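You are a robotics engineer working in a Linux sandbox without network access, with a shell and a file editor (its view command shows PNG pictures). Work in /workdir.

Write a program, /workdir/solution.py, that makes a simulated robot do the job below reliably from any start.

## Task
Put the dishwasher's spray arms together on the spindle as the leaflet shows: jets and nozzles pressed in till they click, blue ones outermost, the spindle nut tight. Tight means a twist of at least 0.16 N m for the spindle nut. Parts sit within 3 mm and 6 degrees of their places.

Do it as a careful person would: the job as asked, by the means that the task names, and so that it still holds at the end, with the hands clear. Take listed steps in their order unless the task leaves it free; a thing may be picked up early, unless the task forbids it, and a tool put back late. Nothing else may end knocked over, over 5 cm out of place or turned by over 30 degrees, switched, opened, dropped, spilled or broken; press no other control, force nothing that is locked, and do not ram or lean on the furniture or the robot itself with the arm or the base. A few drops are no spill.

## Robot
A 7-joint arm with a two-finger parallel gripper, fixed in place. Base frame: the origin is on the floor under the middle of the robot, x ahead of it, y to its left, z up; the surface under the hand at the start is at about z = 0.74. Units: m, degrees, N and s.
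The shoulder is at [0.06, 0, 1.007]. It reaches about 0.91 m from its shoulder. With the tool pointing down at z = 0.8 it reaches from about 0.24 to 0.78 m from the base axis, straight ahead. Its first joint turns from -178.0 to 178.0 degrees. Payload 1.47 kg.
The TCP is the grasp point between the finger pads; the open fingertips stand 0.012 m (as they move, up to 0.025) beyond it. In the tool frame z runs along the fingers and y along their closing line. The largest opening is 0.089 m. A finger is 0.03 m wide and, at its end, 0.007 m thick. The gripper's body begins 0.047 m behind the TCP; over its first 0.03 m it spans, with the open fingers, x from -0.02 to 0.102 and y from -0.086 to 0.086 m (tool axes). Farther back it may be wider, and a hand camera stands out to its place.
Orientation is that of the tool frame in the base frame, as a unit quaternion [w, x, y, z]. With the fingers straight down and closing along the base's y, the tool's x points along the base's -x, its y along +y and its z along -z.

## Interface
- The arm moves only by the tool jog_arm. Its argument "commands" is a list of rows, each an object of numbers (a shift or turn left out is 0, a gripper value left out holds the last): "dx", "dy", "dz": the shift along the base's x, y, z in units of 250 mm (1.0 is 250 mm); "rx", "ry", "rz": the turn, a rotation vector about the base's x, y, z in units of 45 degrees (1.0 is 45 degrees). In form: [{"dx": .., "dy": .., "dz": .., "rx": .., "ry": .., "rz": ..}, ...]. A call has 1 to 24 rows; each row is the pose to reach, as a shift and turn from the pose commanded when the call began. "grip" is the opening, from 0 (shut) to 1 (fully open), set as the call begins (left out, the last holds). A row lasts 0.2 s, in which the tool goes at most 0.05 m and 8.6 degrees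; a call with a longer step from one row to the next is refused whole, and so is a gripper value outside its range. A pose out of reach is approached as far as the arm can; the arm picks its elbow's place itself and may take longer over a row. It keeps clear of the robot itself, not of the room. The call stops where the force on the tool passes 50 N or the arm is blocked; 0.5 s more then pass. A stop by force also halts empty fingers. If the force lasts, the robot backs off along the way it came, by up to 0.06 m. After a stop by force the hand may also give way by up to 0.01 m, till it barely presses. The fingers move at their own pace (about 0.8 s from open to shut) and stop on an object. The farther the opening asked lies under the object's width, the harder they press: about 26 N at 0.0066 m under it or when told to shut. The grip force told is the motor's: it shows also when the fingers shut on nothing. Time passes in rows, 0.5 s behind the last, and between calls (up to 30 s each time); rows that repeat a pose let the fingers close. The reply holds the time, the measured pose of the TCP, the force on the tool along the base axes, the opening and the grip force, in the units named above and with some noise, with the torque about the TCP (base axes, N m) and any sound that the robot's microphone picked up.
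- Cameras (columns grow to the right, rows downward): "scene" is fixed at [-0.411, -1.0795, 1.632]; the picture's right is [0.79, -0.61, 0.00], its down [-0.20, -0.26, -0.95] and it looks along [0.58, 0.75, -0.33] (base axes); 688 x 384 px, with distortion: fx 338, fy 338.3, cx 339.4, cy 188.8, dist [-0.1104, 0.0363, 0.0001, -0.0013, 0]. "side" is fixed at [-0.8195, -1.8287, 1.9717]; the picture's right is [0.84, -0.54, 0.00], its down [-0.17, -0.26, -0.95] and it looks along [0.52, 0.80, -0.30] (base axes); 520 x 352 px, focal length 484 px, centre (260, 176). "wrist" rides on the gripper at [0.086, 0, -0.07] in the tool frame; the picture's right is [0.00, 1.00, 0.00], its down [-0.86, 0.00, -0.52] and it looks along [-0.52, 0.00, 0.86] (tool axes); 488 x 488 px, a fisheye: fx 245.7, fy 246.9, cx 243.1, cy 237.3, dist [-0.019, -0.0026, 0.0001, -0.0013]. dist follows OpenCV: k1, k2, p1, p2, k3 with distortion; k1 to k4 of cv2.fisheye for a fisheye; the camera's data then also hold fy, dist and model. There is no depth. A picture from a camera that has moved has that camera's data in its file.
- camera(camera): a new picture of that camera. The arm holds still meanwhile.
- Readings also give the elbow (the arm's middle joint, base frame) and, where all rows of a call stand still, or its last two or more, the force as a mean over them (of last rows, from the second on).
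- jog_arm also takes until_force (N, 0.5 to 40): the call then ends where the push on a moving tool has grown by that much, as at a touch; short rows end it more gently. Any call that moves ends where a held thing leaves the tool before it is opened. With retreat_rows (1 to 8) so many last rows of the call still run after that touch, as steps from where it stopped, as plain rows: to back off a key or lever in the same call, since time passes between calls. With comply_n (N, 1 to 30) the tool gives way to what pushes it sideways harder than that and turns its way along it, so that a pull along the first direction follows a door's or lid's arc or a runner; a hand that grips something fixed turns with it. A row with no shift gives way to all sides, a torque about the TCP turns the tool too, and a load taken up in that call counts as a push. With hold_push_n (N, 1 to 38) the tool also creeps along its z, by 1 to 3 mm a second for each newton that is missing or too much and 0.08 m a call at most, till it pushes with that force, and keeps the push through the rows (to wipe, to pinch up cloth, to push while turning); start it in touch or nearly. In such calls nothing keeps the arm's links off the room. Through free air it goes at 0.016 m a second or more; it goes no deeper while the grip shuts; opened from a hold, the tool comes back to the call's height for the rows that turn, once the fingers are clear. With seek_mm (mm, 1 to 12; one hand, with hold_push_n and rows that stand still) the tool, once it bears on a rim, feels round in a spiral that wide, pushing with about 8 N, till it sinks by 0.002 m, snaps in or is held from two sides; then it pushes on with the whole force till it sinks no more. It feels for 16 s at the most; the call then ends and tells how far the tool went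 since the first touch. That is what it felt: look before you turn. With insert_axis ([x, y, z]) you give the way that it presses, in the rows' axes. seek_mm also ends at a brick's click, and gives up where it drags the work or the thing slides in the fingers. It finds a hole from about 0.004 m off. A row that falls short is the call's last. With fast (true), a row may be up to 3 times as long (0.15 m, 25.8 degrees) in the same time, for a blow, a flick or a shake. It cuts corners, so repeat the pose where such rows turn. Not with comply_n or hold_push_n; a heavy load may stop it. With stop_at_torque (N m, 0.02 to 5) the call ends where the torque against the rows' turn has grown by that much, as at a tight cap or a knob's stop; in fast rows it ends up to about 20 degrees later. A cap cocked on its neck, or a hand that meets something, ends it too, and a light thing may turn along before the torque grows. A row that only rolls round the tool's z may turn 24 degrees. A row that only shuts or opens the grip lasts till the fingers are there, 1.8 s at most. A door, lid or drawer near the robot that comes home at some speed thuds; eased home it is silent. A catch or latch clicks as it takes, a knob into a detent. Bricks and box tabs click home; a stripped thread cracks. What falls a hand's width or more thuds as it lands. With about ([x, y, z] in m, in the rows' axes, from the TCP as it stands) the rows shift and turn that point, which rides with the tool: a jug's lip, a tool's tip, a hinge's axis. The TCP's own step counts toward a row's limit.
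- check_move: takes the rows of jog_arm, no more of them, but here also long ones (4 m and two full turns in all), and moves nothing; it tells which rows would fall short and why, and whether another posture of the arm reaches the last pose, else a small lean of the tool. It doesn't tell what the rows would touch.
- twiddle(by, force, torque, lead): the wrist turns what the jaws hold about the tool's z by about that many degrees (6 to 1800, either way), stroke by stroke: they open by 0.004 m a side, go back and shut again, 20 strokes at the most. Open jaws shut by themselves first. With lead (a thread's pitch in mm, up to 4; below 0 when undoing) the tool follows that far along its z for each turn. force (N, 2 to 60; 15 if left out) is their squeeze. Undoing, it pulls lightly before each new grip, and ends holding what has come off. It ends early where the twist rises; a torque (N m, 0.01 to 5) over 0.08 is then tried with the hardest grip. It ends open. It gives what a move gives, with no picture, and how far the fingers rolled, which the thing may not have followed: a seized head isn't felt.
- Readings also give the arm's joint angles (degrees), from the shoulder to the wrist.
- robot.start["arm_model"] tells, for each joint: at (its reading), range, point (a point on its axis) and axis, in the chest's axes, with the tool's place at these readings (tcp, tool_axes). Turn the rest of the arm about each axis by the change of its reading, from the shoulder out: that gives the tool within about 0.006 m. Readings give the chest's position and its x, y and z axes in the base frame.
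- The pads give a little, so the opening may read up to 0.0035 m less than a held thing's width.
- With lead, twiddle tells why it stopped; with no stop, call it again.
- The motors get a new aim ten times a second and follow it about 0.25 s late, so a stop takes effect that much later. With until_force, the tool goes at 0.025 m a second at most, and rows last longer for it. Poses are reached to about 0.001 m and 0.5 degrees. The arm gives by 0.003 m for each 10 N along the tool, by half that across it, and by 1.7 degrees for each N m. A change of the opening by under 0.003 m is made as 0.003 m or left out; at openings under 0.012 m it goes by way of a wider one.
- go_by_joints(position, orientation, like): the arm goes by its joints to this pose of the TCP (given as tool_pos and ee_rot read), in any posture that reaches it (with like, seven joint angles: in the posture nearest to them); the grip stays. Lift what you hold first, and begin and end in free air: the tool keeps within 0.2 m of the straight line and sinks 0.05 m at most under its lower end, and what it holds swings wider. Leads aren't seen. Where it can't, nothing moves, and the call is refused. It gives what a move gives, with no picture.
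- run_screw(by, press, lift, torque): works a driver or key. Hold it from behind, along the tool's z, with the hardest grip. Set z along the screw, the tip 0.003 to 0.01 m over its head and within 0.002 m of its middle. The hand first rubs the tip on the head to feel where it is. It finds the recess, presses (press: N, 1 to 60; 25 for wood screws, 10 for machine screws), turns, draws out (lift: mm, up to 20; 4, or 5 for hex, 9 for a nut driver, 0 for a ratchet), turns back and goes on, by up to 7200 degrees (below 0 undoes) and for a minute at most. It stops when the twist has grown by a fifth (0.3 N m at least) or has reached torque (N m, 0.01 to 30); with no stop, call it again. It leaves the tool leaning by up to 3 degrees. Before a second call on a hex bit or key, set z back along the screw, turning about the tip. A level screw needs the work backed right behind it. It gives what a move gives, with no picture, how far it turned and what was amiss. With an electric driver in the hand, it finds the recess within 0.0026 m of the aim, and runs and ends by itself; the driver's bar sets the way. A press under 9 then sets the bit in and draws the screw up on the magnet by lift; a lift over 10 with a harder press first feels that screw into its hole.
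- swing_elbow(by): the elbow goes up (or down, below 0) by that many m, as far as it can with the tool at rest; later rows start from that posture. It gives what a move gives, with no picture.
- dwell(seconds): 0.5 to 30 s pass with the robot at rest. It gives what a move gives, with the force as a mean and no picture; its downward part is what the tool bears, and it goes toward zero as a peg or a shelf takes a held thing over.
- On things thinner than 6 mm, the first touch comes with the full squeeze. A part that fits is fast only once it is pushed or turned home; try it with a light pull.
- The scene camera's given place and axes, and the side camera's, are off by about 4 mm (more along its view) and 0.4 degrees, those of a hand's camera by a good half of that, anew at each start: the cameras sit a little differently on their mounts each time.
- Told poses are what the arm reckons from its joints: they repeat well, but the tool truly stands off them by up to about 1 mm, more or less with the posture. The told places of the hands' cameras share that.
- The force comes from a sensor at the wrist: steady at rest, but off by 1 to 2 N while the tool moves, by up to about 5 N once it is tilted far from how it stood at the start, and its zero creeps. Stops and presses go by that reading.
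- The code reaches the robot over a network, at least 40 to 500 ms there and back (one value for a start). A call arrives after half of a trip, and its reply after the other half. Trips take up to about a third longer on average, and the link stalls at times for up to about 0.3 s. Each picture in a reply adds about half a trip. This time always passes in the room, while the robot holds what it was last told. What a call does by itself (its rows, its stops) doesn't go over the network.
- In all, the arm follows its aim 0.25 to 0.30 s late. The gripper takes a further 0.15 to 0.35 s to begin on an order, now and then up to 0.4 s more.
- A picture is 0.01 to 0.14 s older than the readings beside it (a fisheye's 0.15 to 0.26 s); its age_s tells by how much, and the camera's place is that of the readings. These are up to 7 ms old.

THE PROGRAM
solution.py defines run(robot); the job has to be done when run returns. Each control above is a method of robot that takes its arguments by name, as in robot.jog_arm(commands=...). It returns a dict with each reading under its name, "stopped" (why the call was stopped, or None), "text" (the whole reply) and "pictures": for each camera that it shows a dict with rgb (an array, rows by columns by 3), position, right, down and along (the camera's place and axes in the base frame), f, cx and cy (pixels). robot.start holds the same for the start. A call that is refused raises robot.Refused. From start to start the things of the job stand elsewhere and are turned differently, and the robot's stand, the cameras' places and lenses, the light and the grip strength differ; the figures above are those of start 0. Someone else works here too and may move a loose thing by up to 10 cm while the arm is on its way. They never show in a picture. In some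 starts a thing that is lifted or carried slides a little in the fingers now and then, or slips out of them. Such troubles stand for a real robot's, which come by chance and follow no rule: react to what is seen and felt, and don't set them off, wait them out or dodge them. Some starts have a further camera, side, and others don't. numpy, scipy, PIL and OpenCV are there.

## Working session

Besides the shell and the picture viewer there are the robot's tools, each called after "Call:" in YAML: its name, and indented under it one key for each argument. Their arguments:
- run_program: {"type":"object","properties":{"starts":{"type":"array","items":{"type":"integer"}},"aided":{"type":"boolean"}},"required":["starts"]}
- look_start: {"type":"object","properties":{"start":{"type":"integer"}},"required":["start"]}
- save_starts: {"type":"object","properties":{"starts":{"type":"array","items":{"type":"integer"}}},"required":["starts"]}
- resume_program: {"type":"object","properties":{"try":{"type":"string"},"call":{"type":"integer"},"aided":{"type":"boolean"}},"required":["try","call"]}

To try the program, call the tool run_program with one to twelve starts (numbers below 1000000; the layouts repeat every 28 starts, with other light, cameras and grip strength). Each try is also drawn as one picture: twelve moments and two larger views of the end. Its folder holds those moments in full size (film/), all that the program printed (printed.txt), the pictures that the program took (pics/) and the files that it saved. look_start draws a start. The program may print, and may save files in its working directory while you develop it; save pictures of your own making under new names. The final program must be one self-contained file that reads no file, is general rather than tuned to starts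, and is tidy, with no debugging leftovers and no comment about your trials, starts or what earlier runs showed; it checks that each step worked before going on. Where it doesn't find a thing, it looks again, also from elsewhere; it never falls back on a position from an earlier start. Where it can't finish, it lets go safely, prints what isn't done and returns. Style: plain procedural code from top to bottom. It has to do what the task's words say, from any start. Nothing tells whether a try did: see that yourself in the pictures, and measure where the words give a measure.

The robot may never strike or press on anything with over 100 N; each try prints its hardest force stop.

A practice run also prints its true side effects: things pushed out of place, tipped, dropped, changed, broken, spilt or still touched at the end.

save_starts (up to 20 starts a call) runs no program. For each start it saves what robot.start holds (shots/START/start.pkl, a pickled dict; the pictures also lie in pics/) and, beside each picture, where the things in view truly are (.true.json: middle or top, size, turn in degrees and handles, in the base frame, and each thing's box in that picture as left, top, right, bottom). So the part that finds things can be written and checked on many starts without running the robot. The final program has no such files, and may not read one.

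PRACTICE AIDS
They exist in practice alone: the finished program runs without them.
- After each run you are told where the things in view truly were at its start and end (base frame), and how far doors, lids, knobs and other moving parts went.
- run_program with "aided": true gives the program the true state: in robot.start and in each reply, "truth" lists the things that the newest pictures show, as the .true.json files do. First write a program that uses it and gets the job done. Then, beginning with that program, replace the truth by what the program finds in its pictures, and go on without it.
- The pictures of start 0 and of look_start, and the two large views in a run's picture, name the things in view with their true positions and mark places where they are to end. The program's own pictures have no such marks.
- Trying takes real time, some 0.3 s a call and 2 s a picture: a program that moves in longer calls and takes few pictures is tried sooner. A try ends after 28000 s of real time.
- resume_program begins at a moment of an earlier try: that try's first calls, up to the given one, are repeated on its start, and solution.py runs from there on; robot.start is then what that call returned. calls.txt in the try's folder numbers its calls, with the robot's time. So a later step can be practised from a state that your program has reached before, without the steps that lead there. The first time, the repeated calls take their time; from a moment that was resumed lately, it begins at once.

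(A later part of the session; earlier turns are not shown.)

Call:
run_program:
  starts: [58,60,61,62,63,64,65,67,69,70,71,72]
  aided: true

```text
start 58: the program ran to its end; ended at 1134 s after 485 calls; force stops 0; side effects: none; picture: runs/036_start58/film.png
truly, at the start (base frame, m): bearing ring middle [0.609, -0.318, 0.745], turned 7.0 degrees; wide wash arm middle [0.525, -0.176, 0.752], turned 93.0 degrees; spacer sleeve middle [0.575, -0.412, 0.752], turned 128.0 degrees; narrow rinse arm middle [0.777, -0.149, 0.749], turned -85.0 degrees; blue drive jet middle [0.33, -0.102, 0.749], turned 102.0 degrees; grey wash jet middle [0.407, -0.008, 0.749], turned 81.0 degrees; grey wash jet middle [0.401, -0.073, 0.749], turned -145.0 degrees; grey wash jet middle [0.463, 0.067, 0.749], turned 47.0 degrees; grey wash jet middle [0.674, 0.188, 0.749], turned -139.0 degrees; blue drive jet middle [0.708, -0.124, 0.749], turned 125.0 degrees; spindle nut middle [0.752, -0.412, 0.749], turned -150.0 degrees
truly, at the end (base frame, m): bearing ring middle [0.65, -0.205, 0.78], turned 39.0 degrees; wide wash arm middle [0.65, -0.205, 0.797], turned 90.0 degrees; spacer sleeve middle [0.65, -0.205, 0.821], turned 158.0 degrees; narrow rinse arm middle [0.65, -0.204, 0.842], turned -119.0 degrees; blue drive jet middle [0.651, -0.055, 0.805], turned -169.0 degrees; grey wash jet middle [0.651, -0.105, 0.805], turned -161.0 degrees; grey wash jet middle [0.65, -0.155, 0.805], turned -179.0 degrees; grey wash jet middle [0.65, -0.305, 0.805], turned 151.0 degrees; blue drive jet middle [0.65, -0.355, 0.805], turned -168.0 degrees; brass rinse nozzle middle [0.71, -0.095, 0.849], turned 94.0 degrees; brass rinse nozzle middle [0.679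, -0.152, 0.849], turned 173.0 degrees; brass rinse nozzle middle [0.621, -0.257, 0.849], turned 124.0 degrees; brass rinse nozzle middle [0.589, -0.314, 0.848], turned -84.0 degrees; spindle nut middle [0.65, -0.205, 0.861], turned 163.0 degrees; red knob middle [0.55, 0.285, 0.754], turned -90.0 degrees
grey jet: the grey jet is no longer where it was

start 60: the program ran to its end; ended at 1117 s after 515 calls; force stops 0; side effects: none; picture: runs/036_start60/film.png
truly, at the start (base frame, m): bearing ring middle [0.796, -0.243, 0.745], turned -60.0 degrees; wide wash arm middle [0.517, -0.001, 0.752], turned 0.0 degrees; spacer sleeve middle [0.71, 0.096, 0.752], turned -91.0 degrees; narrow rinse arm middle [0.764, 0.041, 0.749], turned 85.0 degrees; blue drive jet middle [0.505, 0.179, 0.749], turned 15.0 degrees; grey wash jet middle [0.626, 0.437, 0.749], turned 61.0 degrees; grey wash jet middle [0.523, 0.122, 0.749], turned 96.0 degrees; grey wash jet middle [0.568, 0.068, 0.749], turned 171.0 degrees; grey wash jet middle [0.583, 0.197, 0.749], turned -8.0 degrees; brass rinse nozzle middle [0.487, 0.237, 0.747], turned -84.0 degrees; brass rinse nozzle middle [0.685, 0.049, 0.747], turned -92.0 degrees; brass rinse nozzle middle [0.648, 0.221, 0.747], turned 61.0 degrees; brass rinse nozzle middle [0.571, 0.135, 0.747], turned 99.0 degrees; spindle nut middle [0.615, -0.125, 0.749], turned 105.0 degrees
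truly, at the end (base frame, m): wide wash arm middle [0.65, 0.095, 0.797], turned -90.0 degrees; spacer sleeve middle [0.651, 0.095, 0.821], turned -99.0 degrees; narrow rinse arm middle [0.65, 0.096, 0.842], turned 60.0 degrees; blue drive jet middle [0.651, 0.245, 0.805], turned -176.0 degrees; grey wash jet middle [0.649, -0.005, 0.805], turned 175.0 degrees; grey wash jet middle [0.65, 0.145, 0.805], turned 177.0 degrees; grey wash jet middle [0.65, 0.045, 0.805], turned 171.0 degrees; grey wash jet middle [0.651, 0.195, 0.805], turned -180.0 degrees; blue drive jet middle [0.649, -0.055, 0.805], turned -107.0 degrees; brass rinse nozzle middle [0.62, 0.044, 0.849], turned 125.0 degrees; brass rinse nozzle middle [0.68, 0.148, 0.849], turned -177.0 degrees; brass rinse nozzle middle [0.713, 0.204, 0.849], turned -8.0 degrees; brass rinse nozzle middle [0.588, -0.013, 0.849], turned -59.0 degrees; spindle nut middle [0.65, 0.095, 0.861], turned 129.0 degrees
nozzle: the held thing left the tool; the commanded pose is now the measured one

start 61: the program ran to its end; ended at 1300 s after 529 calls; force stops 0; side effects: none; picture: runs/036_start61/film.png
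truly, at the start (base frame, m): bearing ring middle [0.551, -0.264, 0.745], turned -126.0 degrees; wide wash arm middle [0.487, -0.146, 0.752], turned -14.0 degrees; spacer sleeve middle [0.4, -0.255, 0.752], turned -4.0 degrees; narrow rinse arm middle [0.749, -0.172, 0.749], turned 82.0 degrees; blue drive jet middle [0.717, 0.054, 0.749], turned 123.0 degrees; grey wash jet middle [0.549, -0.014, 0.749], turned 169.0 degrees; grey wash jet middle [0.576, 0.036, 0.749], turned -2.0 degrees; grey wash jet middle [0.794, 0.258, 0.749], turned 3.0 degrees; grey wash jet middle [0.632, -0.01, 0.749], turned 56.0 degrees; blue drive jet middle [0.874, 0.175, 0.749], turned 46.0 degrees; brass rinse nozzle middle [0.464, 0.169, 0.747], turned 154.0 degrees; brass rinse nozzle middle [0.599, 0.097, 0.747], turned 37.0 degrees; brass rinse nozzle middle [0.677, -0.037, 0.747], turned 47.0 degrees; brass rinse nozzle middle [0.647, 0.219, 0.747], turned -162.0 degrees; spindle nut middle [0.662, -0.296, 0.749], turned 178.0 degrees; red knob middle [0.55, 0.385, 0.754], turned -90.0 degrees
truly, at the end (base frame, m): bearing ring middle [0.65, -0.105, 0.78], turned -174.0 degrees; wide wash arm middle [0.65, -0.105, 0.797], turned 90.0 degrees; spacer sleeve middle [0.651, -0.105, 0.821], turned 16.0 degrees; narrow rinse arm middle [0.65, -0.104, 0.842], turned 61.0 degrees; blue drive jet middle [0.65, 0.045, 0.805], turned -161.0 degrees; grey wash jet middle [0.65, -0.005, 0.805], turned 180.0 degrees; grey wash jet middle [0.65, -0.205, 0.805], turned -168.0 degrees; grey wash jet middle [0.65, -0.055, 0.805], turned -146.0 degrees; blue drive jet middle [0.65, -0.255, 0.805], turned -97.0 degrees; brass rinse nozzle middle [0.68, -0.052, 0.849], turned 147.0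 degrees; brass rinse nozzle middle [0.712, 0.004, 0.849], turned 140.0 degrees; brass rinse nozzle middle [0.621, -0.157, 0.849], turned 153.0 degrees; brass rinse nozzle middle [0.589, -0.213, 0.849], turned -81.0 degrees; spindle nut middle [0.65, -0.105, 0.861], turned -156.0 degrees
ring: the ring sticks on the spindle

start 62: the program ran to its end; ended at 1181 s after 483 calls; force stops 0; side effects: none; picture: runs/036_start62/film.png
truly, at the start (base frame, m): bearing ring middle [0.792, -0.043, 0.745], turned -18.0 degrees; wide wash arm middle [0.415, 0.111, 0.752], turned -112.0 degrees; spacer sleeve middle [0.683, -0.027, 0.752], turned 166.0 degrees; narrow rinse arm middle [0.728, 0.17, 0.749], turned -90.0 degrees; blue drive jet middle [0.425, 0.318, 0.749], turned 106.0 degrees; grey wash jet middle [0.628, 0.549, 0.749], turned 168.0 degrees; grey wash jet middle [0.371, 0.445, 0.749], turned -178.0 degrees; grey wash jet middle [0.568, 0.17, 0.749], turned 136.0 degrees; grey wash jet middle [0.645, 0.305, 0.749], turned -177.0 degrees; blue drive jet middle [0.507, 0.515, 0.749], turned -112.0 degrees; brass rinse nozzle middle [0.572, 0.371, 0.747], turned 97.0 degrees; brass rinse nozzle middle [0.548, 0.263, 0.747], turned -164.0 degrees; brass rinse nozzle middle [0.613, 0.384, 0.747], turned 87.0 degrees; brass rinse nozzle middle [0.567, 0.557, 0.747], turned -50.0 degrees; spindle nut middle [0.578, 0.098, 0.749], turned 126.0 degrees
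truly, at the end (base frame, m): wide wash arm middle [0.65, 0.195, 0.797], turned -90.0 degrees; narrow rinse arm middle [0.65, 0.195, 0.842], turned -120.0 degrees; blue drive jet middle [0.651, 0.345, 0.805], turned 162.0 degrees; grey wash jet middle [0.65, 0.095, 0.805], turned -168.0 degrees; grey wash jet middle [0.65, 0.245, 0.805], turned 155.0 degrees; grey wash jet middle [0.65, 0.145, 0.805], turned 179.0 degrees; grey wash jet middle [0.65, 0.295, 0.805], turned -175.0 degrees; blue drive jet middle [0.65, 0.045, 0.805], turned 170.0 degrees; brass rinse nozzle middle [0.712, 0.304, 0.849], turned 160.0 degrees; brass rinse nozzle middle [0.621, 0.143, 0.849], turned 154.0 degrees; brass rinse nozzle middle [0.589, 0.087, 0.849], turned -32.0 degrees; brass rinse nozzle middle [0.68, 0.248, 0.849], turned 152.0 degrees; spindle nut middle [0.65, 0.195, 0.861], turned 143.0 degrees

start 63: the program ran to its end; ended at 1693 s after 961 calls; force stops 4, the hardest at 50 N; side effects: none; picture: runs/036_start63/film.png
truly, at the start (base frame, m): bearing ring middle [0.705, -0.278, 0.745], turned 98.0 degrees; wide wash arm middle [0.603, -0.186, 0.752], turned -92.0 degrees; spacer sleeve middle [0.562, -0.409, 0.752], turned -74.0 degrees; narrow rinse arm middle [0.81, -0.155, 0.749], turned -90.0 degrees; blue drive jet middle [0.516, 0.212, 0.749], turned 160.0 degrees; grey wash jet middle [0.695, 0.193, 0.749], turned -45.0 degrees; grey wash jet middle [0.703, -0.021, 0.749], turned 165.0 degrees; grey wash jet middle [0.676, -0.065, 0.749], turned -133.0 degrees; blue drive jet middle [0.693, -0.224, 0.749], turned -36.0 degrees; brass rinse nozzle middle [0.702, 0.238, 0.747], turned 139.0 degrees; brass rinse nozzle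 middle [0.77, -0.112, 0.748], turned -123.0 degrees; brass rinse nozzle middle [0.535, 0.088, 0.747], turned 40.0 degrees; brass rinse nozzle middle [0.517, -0.084, 0.747], turned -120.0 degrees; spindle nut middle [0.48, -0.176, 0.749], turned 86.0 degrees
truly, at the end (base frame, m): bearing ring middle [0.7, -0.155, 0.78], turned 144.0 degrees; wide wash arm middle [0.701, -0.155, 0.797], turned 179.0 degrees; spacer sleeve middle [0.7, -0.155, 0.821], turned -138.0 degrees; narrow rinse arm middle [0.7, -0.155, 0.842], turned 146.0 degrees; blue drive jet middle [0.851, -0.159, 0.805], turned 103.0 degrees; grey wash jet middle [0.801, -0.157, 0.805], turned 155.0 degrees; grey wash jet middle [0.751, -0.156, 0.805], turned 121.0 degrees; grey wash jet middle [0.601, -0.152, 0.805], turned -103.0 degrees; grey wash jet middle [0.651, -0.154, 0.805], turned 49.0 degrees; blue drive jet middle [0.551, -0.151, 0.805], turned 97.0 degrees; brass rinse nozzle middle [0.654, 0.082, 0.763], turned 28.0 degrees; brass rinse nozzle middle [0.804, -0.226, 0.847], turned 65.0 degrees; brass rinse nozzle middle [0.651, -0.121, 0.849], turned 24.0 degrees; brass rinse nozzle middle [0.75, -0.189, 0.848], turned 26.0 degrees; spindle nut middle [0.48, -0.176, 0.749], turned 86.0 degrees
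wide arm: stopped in row 2: the held thing left the tool; the commanded pose is now the measured one
grey jet: the held thing left the tool; the commanded pose is now the measured one
grey jet: the held thing left the tool; the commanded pose is now the measured one
grey jet: no grey jet could be taken
grey jet: something has been put in the way
grey jet: something has been put in the way
grey jet: stopped in row 1: the force on the tool passed its limit at 50 N (the readings are from after the stop); the commanded pose is now the measured one
nozzle: the held thing left the tool; the commanded pose is now the measured one
nozzle: no nozzle is to be seen
nozzle: no nozzle is to be seen
nozzle: no nozzle is to be seen
nozzle: no nozzle is to be seen
nozzle: no nozzle is to be seen
nozzle: no nozzle is to be seen
nozzle: no nozzle is to be seen
not done: nozzle, nut

start 64: the program ran to its end; ended at 1176 s after 539 calls; force stops 0; side effects: none; picture: runs/036_start64/film.png
truly, at the start (base frame, m): bearing ring middle [0.67, -0.242, 0.745], turned -67.0 degrees; wide wash arm middle [0.446, 0.014, 0.752], turned 81.0 degrees; spacer sleeve middle [0.544, -0.006, 0.752], turned -76.0 degrees; narrow rinse arm middle [0.694, 0.014, 0.749], turned 80.0 degrees; blue drive jet middle [0.628, 0.213, 0.749], turned 144.0 degrees; grey wash jet middle [0.444, 0.325, 0.749], turned -135.0 degrees; grey wash jet middle [0.574, 0.154, 0.749], turned -6.0 degrees; grey wash jet middle [0.527, 0.133, 0.749], turned -170.0 degrees; grey wash jet middle [0.765, 0.476, 0.749], turned 166.0 degrees; blue drive jet middle [0.545, 0.249, 0.749], turned -5.0 degrees; brass rinse nozzle middle [0.454, 0.25, 0.747], turned 41.0 degrees; brass rinse nozzle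 middle [0.506, 0.513, 0.747], turned -43.0 degrees; brass rinse nozzle middle [0.569, 0.088, 0.747], turned -36.0 degrees; spindle nut middle [0.579, -0.081, 0.749], turned 24.0 degrees
truly, at the end (base frame, m): bearing ring middle [0.651, 0.095, 0.78], turned -19.0 degrees; wide wash arm middle [0.65, 0.095, 0.797], turned 89.0 degrees; spacer sleeve middle [0.65, 0.095, 0.821], turned -68.0 degrees; narrow rinse arm middle [0.65, 0.095, 0.842], turned 61.0 degrees; blue drive jet middle [0.648, -0.055, 0.805], turned -115.0 degrees; grey wash jet middle [0.649, 0.045, 0.805], turned 169.0 degrees; grey wash jet middle [0.649, -0.005, 0.805], turned -87.0 degrees; grey wash jet middle [0.652, 0.195, 0.805], turned 61.0 degrees; grey wash jet middle [0.651, 0.145, 0.805], turned -174.0 degrees; blue drive jet middle [0.652, 0.245, 0.805], turned -159.0 degrees; brass rinse nozzle middle [0.68, 0.148, 0.849], turned 146.0 degrees; brass rinse nozzle middle [0.589, -0.013, 0.849], turned -12.0 degrees; brass rinse nozzle middle [0.712, 0.204, 0.849], turned 166.0 degrees; brass rinse nozzle middle [0.621, 0.043, 0.849], turned 140.0 degrees; spindle nut middle [0.65, 0.095, 0.861], turned 64.0 degrees
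grey jet: the grey jet is no longer where it was
nozzle: the held thing left the tool; the commanded pose is now the measured one

start 65: the program ran to its end; ended at 986 s after 449 calls; force stops 0; side effects: none; picture: runs/036_start65/film.png
truly, at the start (base frame, m): bearing ring middle [0.615, -0.245, 0.745], turned -171.0 degrees; wide wash arm middle [0.52, -0.249, 0.752], turned -94.0 degrees; spacer sleeve middle [0.577, -0.482, 0.752], turned 136.0 degrees; narrow rinse arm middle [0.728, -0.167, 0.749], turned -111.0 degrees; blue drive jet middle [0.769, 0.059, 0.749], turned 64.0 degrees; grey wash jet middle [0.414, 0.109, 0.749], turned 29.0 degrees; grey wash jet middle [0.409, 0.038, 0.749], turned 51.0 degrees; grey wash jet middle [0.594, -0.016, 0.749], turned -99.0 degrees; blue drive jet middle [0.662, 0.317, 0.749], turned -141.0 degrees; brass rinse nozzle middle [0.692, 0.257, 0.747], turned 175.0 degrees; brass rinse nozzle middle [0.661, 0.021, 0.747], turned 152.0 degrees; brass rinse nozzle middle [0.576, 0.058, 0.747], turned 16.0 degrees; spindle nut middle [0.66, -0.405, 0.749], turned 13.0 degrees
truly, at the end (base frame, m): wide wash arm middle [0.65, -0.105, 0.797], turned -90.0 degrees; spacer sleeve middle [0.65, -0.105, 0.821], turned 173.0 degrees; narrow rinse arm middle [0.65, -0.105, 0.842], turned -119.0 degrees; blue drive jet middle [0.65, -0.255, 0.805], turned 165.0 degrees; grey wash jet middle [0.65, -0.205, 0.805], turned 148.0 degrees; grey wash jet middle [0.65, -0.005, 0.805], turned -154.0 degrees; grey wash jet middle [0.65, -0.055, 0.805], turned -159.0 degrees; blue drive jet middle [0.65, 0.045, 0.805], turned 169.0 degrees; brass rinse nozzle middle [0.589, -0.214, 0.849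], turned -140.0 degrees; brass rinse nozzle middle [0.711, 0.004, 0.849], turned 98.0 degrees; brass rinse nozzle middle [0.679, -0.053, 0.849], turned 127.0 degrees; brass rinse nozzle middle [0.62, -0.158, 0.849], turned 121.0 degrees; spindle nut middle [0.65, -0.105, 0.861], turned 49.0 degrees

start 67: the program ran to its end; ended at 989 s after 469 calls; force stops 0; side effects: none; picture: runs/036_start67/film.png
truly, at the start (base frame, m): bearing ring middle [0.643, -0.282, 0.745], turned 67.0 degrees; wide wash arm middle [0.535, -0.005, 0.752], turned -90.0 degrees; spacer sleeve middle [0.693, -0.126, 0.752], turned 47.0 degrees; narrow rinse arm middle [0.747, -0.018, 0.749], turned -88.0 degrees; blue drive jet middle [0.65, 0.235, 0.758], turned -127.0 degrees; grey wash jet middle [0.806, 0.326, 0.749], turned -113.0 degrees; grey wash jet middle [0.455, 0.006, 0.749], turned -51.0 degrees; grey wash jet middle [0.585, 0.145, 0.749], turned -165.0 degrees; grey wash jet middle [0.476, 0.222, 0.749], turned 153.0 degrees; blue drive jet middle [0.678, 0.165, 0.749], turned 91.0 degrees; brass rinse nozzle middle [0.436, 0.353, 0.747], turned 109.0 degrees; brass rinse nozzle middle [0.613, 0.091, 0.747], turned -83.0 degrees; brass rinse nozzle middle [0.518, 0.33, 0.747], turned -163.0 degrees; spindle nut middle [0.364, -0.163, 0.749], turned -113.0 degrees; red knob middle [0.55, 0.485, 0.754], turned -90.0 degrees; lock collar middle [0.55, 0.565, 0.749], turned -90.0 degrees
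truly, at the end (base frame, m): bearing ring middle [0.65, -0.005, 0.78], turned 114.0 degrees; wide wash arm middle [0.65, -0.005, 0.797], turned -90.0 degrees; spacer sleeve middle [0.651, -0.005, 0.821], turned 61.0 degrees; narrow rinse arm middle [0.65, -0.005, 0.842], turned -120.0 degrees; blue drive jet middle [0.651, 0.145, 0.805], turned -128.0 degrees; grey wash jet middle [0.65, -0.105, 0.805], turned -168.0 degrees; grey wash jet middle [0.65, -0.055, 0.805], turned 164.0 degrees; grey wash jet middle [0.651, 0.095, 0.805], turned -163.0 degrees; grey wash jet middle [0.65, 0.045, 0.805], turned 154.0 degrees; blue drive jet middle [0.65, -0.155, 0.805], turned -118.0 degrees; brass rinse nozzle middle [0.68, 0.048, 0.849], turned 139.0 degrees; brass rinse nozzle middle [0.62, -0.057, 0.849], turned 178.0 degrees; brass rinse nozzle middle [0.588, -0.113, 0.849], turned -99.0 degrees; brass rinse nozzle middle [0.712, 0.104, 0.849], turned 145.0 degrees; spindle nut middle [0.65, -0.005, 0.861], turned -83.0 degrees

start 69: the program ran to its end; ended at 1118 s after 473 calls; force stops 0; side effects: none; picture: runs/036_start69/film.png
truly, at the start (base frame, m): bearing ring middle [0.495, -0.356, 0.745], turned 117.0 degrees; wide wash arm middle [0.557, -0.124, 0.752], turned -95.0 degrees; spacer sleeve middle [0.645, -0.217, 0.752], turned 161.0 degrees; narrow rinse arm middle [0.776, -0.099, 0.749], turned -87.0 degrees; blue drive jet middle [0.626, -0.055, 0.749], turned -12.0 degrees; grey wash jet middle [0.557, 0.104, 0.749], turned 148.0 degrees; grey wash jet middle [0.43, -0.122, 0.749], turned -88.0 degrees; grey wash jet middle [0.448, -0.002, 0.749], turned -86.0 degrees; grey wash jet middle [0.468, 0.147,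 0.749], turned -38.0 degrees; blue drive jet middle [0.628, 0.235, 0.749], turned -92.0 degrees; brass rinse nozzle middle [0.471, 0.258, 0.747], turned -149.0 degrees; brass rinse nozzle middle [0.694, 0.012, 0.747], turned -108.0 degrees; spindle nut middle [0.688, -0.312, 0.749], turned 69.0 degrees
truly, at the end (base frame, m): bearing ring middle [0.651, -0.105, 0.78], turned 156.0 degrees; wide wash arm middle [0.65, -0.105, 0.797], turned -90.0 degrees; spacer sleeve middle [0.651, -0.105, 0.821], turned -174.0 degrees; narrow rinse arm middle [0.65, -0.105, 0.842], turned -119.0 degrees; blue drive jet middle [0.649, 0.045, 0.805], turned -134.0 degrees; grey wash jet middle [0.651, -0.205, 0.805], turned -168.0 degrees; grey wash jet middle [0.649, -0.005, 0.805], turned 165.0 degrees; grey wash jet middle [0.65, -0.055, 0.805], turned -168.0 degrees; blue drive jet middle [0.651, -0.255, 0.805], turned -170.0 degrees; brass rinse nozzle middle [0.621, -0.157, 0.849], turned 110.0 degrees; brass rinse nozzle middle [0.712, 0.004, 0.849], turned 106.0 degrees; brass rinse nozzle middle [0.68, -0.052, 0.849], turned -166.0 degrees; brass rinse nozzle middle [0.589, -0.214, 0.849], turned -80.0 degrees; spindle nut middle [0.65, -0.105, 0.861], turned 71.0 degrees

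start 70: the program ran to its end; ended at 933 s after 435 calls; force stops 0; side effects: none; picture: runs/036_start70/film.png
truly, at the start (base frame, m): bearing ring middle [0.718, -0.196, 0.745], turned -137.0 degrees; wide wash arm middle [0.461, -0.262, 0.752], turned -97.0 degrees; spacer sleeve middle [0.628, -0.255, 0.752], turned -60.0 degrees; narrow rinse arm middle [0.81, -0.105, 0.749], turned -90.0 degrees; blue drive jet middle [0.611, 0.299, 0.749], turned 14.0 degrees; grey wash jet middle [0.794, 0.246, 0.749], turned 104.0 degrees; grey wash jet middle [0.603, -0.012, 0.749], turned -14.0 degrees; grey wash jet middle [0.663, 0.061, 0.749], turned 43.0 degrees; grey wash jet middle [0.564, 0.154, 0.749], turned 76.0 degrees; blue drive jet middle [0.511, 0.035, 0.749], turned -175.0 degrees; brass rinse nozzle middle [0.564, 0.018, 0.747], turned -161.0 degrees; brass rinse nozzle middle [0.673, -0.009, 0.747], turned 57.0 degrees; brass rinse nozzle middle [0.524, 0.196, 0.747], turned -154.0 degrees; brass rinse nozzle middle [0.77, 0.045, 0.747], turned -3.0 degrees; spindle nut middle [0.625, -0.36, 0.749], turned -1.0 degrees
truly, at the end (base frame, m): bearing ring middle [0.7, -0.105, 0.78], turned -116.0 degrees; wide wash arm middle [0.7, -0.105, 0.797], turned -90.0 degrees; spacer sleeve middle [0.701, -0.105, 0.821], turned -113.0 degrees; narrow rinse arm middle [0.7, -0.104, 0.842], turned -120.0 degrees; blue drive jet middle [0.7, -0.255, 0.805], turned -153.0 degrees; grey wash jet middle [0.7, -0.205, 0.805], turned 152.0 degrees; grey wash jet middle [0.7, -0.005, 0.805], turned -165.0 degrees; grey wash jet middle [0.7, -0.055, 0.805], turned -157.0 degrees; blue drive jet middle [0.7, 0.045, 0.805], turned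 -162.0 degrees; brass rinse nozzle middle [0.762, 0.004, 0.849], turned 106.0 degrees; brass rinse nozzle middle [0.638, -0.213, 0.849], turned -94.0 degrees; brass rinse nozzle middle [0.67, -0.157, 0.849], turned 120.0 degrees; brass rinse nozzle middle [0.73, -0.052, 0.849], turned 126.0 degrees; spindle nut middle [0.7, -0.105, 0.861], turned 25.0 degrees

start 71: the program ran to its end; ended at 1252 s after 608 calls; force stops 0; side effects: none; picture: runs/036_start71/film.png
truly, at the start (base frame, m): bearing ring middle [0.692, -0.274, 0.745], turned 93.0 degrees; wide wash arm middle [0.451, -0.166, 0.752], turned -97.0 degrees; spacer sleeve middle [0.538, -0.256, 0.752], turned -138.0 degrees; narrow rinse arm middle [0.763, -0.183, 0.749], turned 83.0 degrees; blue drive jet middle [0.603, 0.012, 0.749], turned -167.0 degrees; grey wash jet middle [0.701, -0.16, 0.751], turned -39.0 degrees; grey wash jet middle [0.755, 0.193, 0.749], turned -77.0 degrees; grey wash jet middle [0.648, -0.026, 0.749], turned -42.0 degrees; grey wash jet middle [0.819, 0.17, 0.749], turned 35.0 degrees; blue drive jet middle [0.589, -0.235, 0.749], turned 159.0 degrees; brass rinse nozzle middle [0.562, -0.19, 0.747], turned -58.0 degrees; brass rinse nozzle middle [0.48, 0.118, 0.747], turned 60.0 degrees; brass rinse nozzle middle [0.613, -0.088, 0.747], turned 95.0 degrees; brass rinse nozzle middle [0.494, 0.06, 0.747], turned -102.0 degrees; spindle nut middle [0.704, -0.484, 0.749], turned -87.0 degrees; red knob middle [0.55, 0.335, 0.754], turned -90.0 degrees
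truly, at the end (base frame, m): wide wash arm middle [0.65, -0.155, 0.797], turned -89.0 degrees; spacer sleeve middle [0.65, -0.155, 0.821], turned -122.0 degrees; narrow rinse arm middle [0.65, -0.155, 0.842], turned 61.0 degrees; blue drive jet middle [0.648, -0.005, 0.805], turned -179.0 degrees; grey wash jet middle [0.649, -0.055, 0.805], turned -161.0 degrees; grey wash jet middle [0.649, -0.105, 0.805], turned -148.0 degrees; grey wash jet middle [0.651, -0.255, 0.805], turned -169.0 degrees; blue drive jet middle [0.652, -0.305, 0.805], turned -145.0 degrees; brass rinse nozzle middle [0.712, -0.046, 0.849], turned 70.0 degrees; brass rinse nozzle middle [0.621, -0.207, 0.849], turned 133.0 degrees; brass rinse nozzle middle [0.589, -0.264, 0.849], turned -148.0 degrees; brass rinse nozzle middle [0.68, -0.102, 0.849], turned 156.0 degrees; spindle nut middle [0.65, -0.155, 0.861], turned -56.0 degrees; red knob middle [0.55, 0.335, 0.754], turned -90.0 degrees
ring: no ring is to be seen
ring: no ring is to be seen
ring: the ring is no longer where it was

start 72: the program ran to its end; ended at 1326 s after 681 calls; force stops 0; side effects: none; picture: runs/036_start72/film.png
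truly, at the start (base frame, m): bearing ring middle [0.594, -0.335, 0.745], turned 99.0 degrees; wide wash arm middle [0.468, -0.15, 0.752], turned 136.0 degrees; spacer sleeve middle [0.688, -0.053, 0.752], turned -92.0 degrees; narrow rinse arm middle [0.74, -0.123, 0.749], turned -93.0 degrees; grey wash jet middle [0.619, 0.024, 0.749], turned -15.0 degrees; grey wash jet middle [0.642, -0.031, 0.749], turned 11.0 degrees; grey wash jet middle [0.818, 0.222, 0.749], turned 12.0 degrees; grey wash jet middle [0.571, 0.219, 0.749], turned -15.0 degrees; blue drive jet middle [0.421, 0.166, 0.749], turned 3.0 degrees; brass rinse nozzle middle [0.72, 0.237, 0.747], turned -5.0 degrees; brass rinse nozzle middle [0.634, 0.289, 0.747], turned 131.0 degrees; brass rinse nozzle middle [0.683, 0.294, 0.747], turned 144.0 degrees; spindle nut middle [0.674, -0.262, 0.749], turned -4.0 degrees
truly, at the end (base frame, m): bearing ring middle [0.651, -0.105, 0.78], turned 136.0 degrees; wide wash arm middle [0.65, -0.105, 0.797], turned 90.0 degrees; spacer sleeve middle [0.65, -0.105, 0.821], turned -131.0 degrees; narrow rinse arm middle [0.65, -0.105, 0.842], turned -120.0 degrees; blue drive jet middle [0.65, 0.045, 0.805], turned -124.0 degrees; grey wash jet middle [0.65, -0.055, 0.805], turned 149.0 degrees; grey wash jet middle [0.651, -0.205, 0.805], turned 177.0 degrees; grey wash jet middle [0.65, -0.005, 0.805], turned 168.0 degrees; blue drive jet middle [0.651, -0.255, 0.805], turned -126.0 degrees; brass rinse nozzle middle [0.588, -0.213, 0.849], turned -94.0 degrees; brass rinse nozzle middle [0.712, 0.004, 0.849], turned -41.0 degrees; brass rinse nozzle middle [0.68, -0.052, 0.849], turned 146.0 degrees; brass rinse nozzle middle [0.621, -0.157, 0.849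], turned 136.0 degrees; spindle nut middle [0.65, -0.105, 0.861], turned 20.0 degrees
wide arm: stopped in row 3: the held thing left the tool; the commanded pose is now the measured one
wide arm: something has been put in the way
nozzle: something has been put in the way
nozzle: the nozzle is no longer where it was
```

```bash
cd /workdir; grep -n "PRINT\|TAKE\|STEP\|passed its limit" runs/036_start63/log.txt | cut -c1-150 | head -90
```

```text
46:    STEP ('ring', None, None)
47:    TAKE ring [ 705.94 -276.86  745.13] axis [0. 0. 1.] tool [ 0.59  0.16 -0.79] total 2.62 False
70:    STEP ('wide arm', None, None)
71:    TAKE grey jet [703.44 -20.03 749.08] axis [ 0.96 -0.27 -0.01] tool [ 0. -0. -1.] total 0.03 False
91:    TAKE blue jet [ 694.46 -223.71  748.97] axis [-0.7   0.71 -0.02] tool [-0. -0. -1.] total 0.53 False
110:    TAKE grey jet [675.62 -64.41 748.96] axis [ 0.67  0.74 -0.02] tool [ 0.  0. -1.] total 0.01 False
129:    TAKE nozzle [ 770.63 -111.91  747.52] axis [ 0.85 -0.53 -0.01] tool [ 0. -0. -1.] total 2.34 False
147:    TAKE wide arm [ 603.5  -185.33  740.2 ] axis [0. 0. 1.] tool [-0.01 -0.42 -0.91] total 0.62 False
159:    PRINT wide arm: stopped in row 2: the held thing left the tool; the commanded pose is now the measured one
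196:    STEP ('wide arm', None, None)
197:    TAKE wide arm [ 604.35 -185.32  740.14] axis [0. 0. 1.] tool [-0.02 -0.42 -0.91] total 0.58 False
223:    STEP ('grey jet', 'wide arm', array([0.05, 0.  , 0.02]))
224:    TAKE grey jet [520.33   3.12 748.78] axis [ 1.   -0.02 -0.02] tool [ 0. -0. -1.] total 2.38 False
253:    STEP ('grey jet', 'wide arm', array([-0.05,  0.  ,  0.02]))
254:    TAKE grey jet [438.72 -72.61 749.18] axis [ 0.5   0.87 -0.01] tool [ 0.  0. -1.] total 3.44 False
284:    STEP ('grey jet', 'wide arm', array([0.1 , 0.  , 0.02]))
285:    TAKE grey jet [695.83 193.79 748.8 ] axis [-0.7   0.71 -0.01] tool [ 0.06 -0.06 -1.  ] total 3.44 False
303:    PRINT grey jet: the held thing left the tool; the commanded pose is now the measured one
340:    STEP ('grey jet', 'wide arm', array([0.1 , 0.  , 0.02]))
368:    TAKE grey jet [727.96  19.47 749.04] axis [-0.21 -0.98 -0.02] tool [-0. -0. -1.] total 0.00 False
409:    TAKE grey jet [560.13 -14.81 748.94] axis [-0.01 -1.   -0.  ] tool [-0. -0. -1.] total 2.35 False
436:    STEP ('grey jet', 'wide arm', array([-0.1 ,  0.  ,  0.02]))
437:    TAKE grey jet [898.24  95.81 749.23] axis [-0.99 -0.1  -0.01] tool [ 0.61  0.06 -0.79] total 1.42 False
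458:    TAKE grey jet [560.63   5.08 748.93] axis [-1.   -0.01 -0.  ] tool [ 0.09  0.   -1.  ] total 3.00 False
474:    PRINT grey jet: the held thing left the tool; the commanded pose is now the measured one
512:    STEP ('grey jet', 'wide arm', array([-0.1 ,  0.  ,  0.02]))
513:    TAKE grey jet [536.99 -71.89 752.05] axis [ 0. -0. -1.] tool [ 0.  0. -1.] total 0.04 False
523:    TAKE grey jet [532.95 -71.12 752.  ] axis [ 0. -0. -1.] tool [ 0.08  0.02 -1.  ] total 0.94 False
527:    TAKE grey jet [537.82 -70.49 749.03] axis [0.93 0.36 0.  ] tool [ 0.  0. -1.] total 2.45 False
531:    TAKE grey jet [532.36 -71.64 752.02] axis [ 0. -0. -1.] tool [ 0.08  0.02 -1.  ] total 0.92 False
535:    TAKE grey jet [537.96 -70.07 749.04] axis [0.98 0.2  0.  ] tool [ 0.  0. -1.] total 2.44 False
539:    TAKE grey jet [532.09 -70.93 751.99] axis [ 0. -0. -1.] tool [ 0.08  0.02 -1.  ] total 1.14 False
543:    PRINT grey jet: no grey jet could be taken
583:    STEP ('grey jet', 'wide arm', array([-0.1 ,  0.  ,  0.02]))
584:    TAKE grey jet [539.32 -68.22 751.98] axis [ 0. -0. -1.] tool [-0. -0. -1.] total 0.87 False
601:    PRINT grey jet: something has been put in the way
610:432 869s line<lay_down<free_hand {'until_force': 5} [431.  -80.4 776.9] e[ 0.6 -0.2 11.5] F[2.6, 1.4, 3.1] w17.6 stopped in row 9: the force on th
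611:    PRINT grey jet: something has been put in the way
612:433 870s free_hand<run<run {'seconds': 1} [425.3 -85.7 770.7] e F[-5.2, -7.2, -4.6] w17.6 the force on the tool passed its limit at 50 N (the read
613:434 871s line<free_hand<run  [425.3 -85.2 770.9] e[  0.    0.5 -29.8] F[0.1, -1.4, 1.5] w17.6 stopped in row 1: the force on the tool passed its l
614:    PRINT grey jet: stopped in row 1: the force on the tool passed its limit at 50 N (the readings are from after the stop); the commanded pose is
615:435 872s free_hand<run<run {'seconds': 1} [423.3 -86.6 769.3] e F[-0.1, 0.5, 0.5] w17.6 the force on the tool passed its limit at 50 N (the readin
659:    STEP ('grey jet', 'wide arm', array([-0.1 ,  0.  ,  0.02]))
660:    TAKE grey jet [435.94 -92.19 749.08] axis [-0.18  0.98 -0.03] tool [ 0.02 -0.09 -1.  ] total 1.88 False
684:    STEP ('blue jet', 'wide arm', array([0.15, 0.  , 0.02]))
685:    TAKE blue jet [515.82 213.2  748.97] axis [ 0.01 -1.   -0.02] tool [ 0. -0. -1.] total 2.49 False
715:    STEP ('blue jet', 'wide arm', array([-0.15,  0.  ,  0.02]))
716:    TAKE blue jet [ 518.83 -255.54  748.96] axis [-0.49  0.87 -0.01] tool [ 0.04 -0.08 -1.  ] total 1.31 False
744:    STEP ('spacer', None, None)
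756:    TAKE spacer [ 562.82 -408.42  751.81] axis [0. 0. 1.] tool [ 0.  0. -1.] total 0.10 False
777:    STEP ('narrow arm', None, None)
778:    TAKE narrow arm [ 810.84 -154.41  740.21] axis [0. 0. 1.] tool [ 0.21 -0.   -0.98] total 5.60 False
802:    STEP ('nozzle', 'narrow arm', array([0.06, 0.  , 0.01]))
803:    TAKE nozzle [512.24 -81.35 747.45] axis [ 0.5   0.87 -0.03] tool [ 0.  0. -1.] total 2.45 False
846:    STEP ('nozzle', 'narrow arm', array([-0.06,  0.  ,  0.01]))
847:    TAKE nozzle [536.07  88.98 747.48] axis [-0.89 -0.46 -0.02] tool [-0. -0. -1.] total 3.88 False
886:    STEP ('nozzle', 'narrow arm', array([0.12, 0.  , 0.01]))
887:    TAKE nozzle [438.78   4.93 747.44] axis [ 0.87 -0.5  -0.01] tool [ 0. -0. -1.] total 1.10 False
926:    STEP ('nozzle', 'narrow arm', array([-0.12,  0.  ,  0.01]))
927:    TAKE nozzle [702.81 239.21 747.39] axis [ 0.89 -0.46 -0.03] tool [ 0. -0. -1.] total 1.16 False
941:    PRINT nozzle: the held thing left the tool; the commanded pose is now the measured one
968:    STEP ('nozzle', 'narrow arm', array([-0.12,  0.  ,  0.01]))
975:    PRINT nozzle: no nozzle is to be seen
1004:    STEP ('nozzle', 'narrow arm', array([-0.12,  0.  ,  0.01]))
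1031:    PRINT nozzle: no nozzle is to be seen
1056:    STEP ('nozzle', 'narrow arm', array([-0.12,  0.  ,  0.01]))
1082:    PRINT nozzle: no nozzle is to be seen
1111:    STEP ('nozzle', 'narrow arm', array([-0.12,  0.  ,  0.01]))
1138:    PRINT nozzle: no nozzle is to be seen
1163:    STEP ('nozzle', 'narrow arm', array([-0.12,  0.  ,  0.01]))
1189:    PRINT nozzle: no nozzle is to be seen
1218:    STEP ('nozzle', 'narrow arm', array([-0.12,  0.  ,  0.01]))
1245:    PRINT nozzle: no nozzle is to be seen
1270:    STEP ('nozzle', 'narrow arm', array([-0.12,  0.  ,  0.01]))
1296:    PRINT nozzle: no nozzle is to be seen
1297:    PRINT not done: nozzle, nut
```

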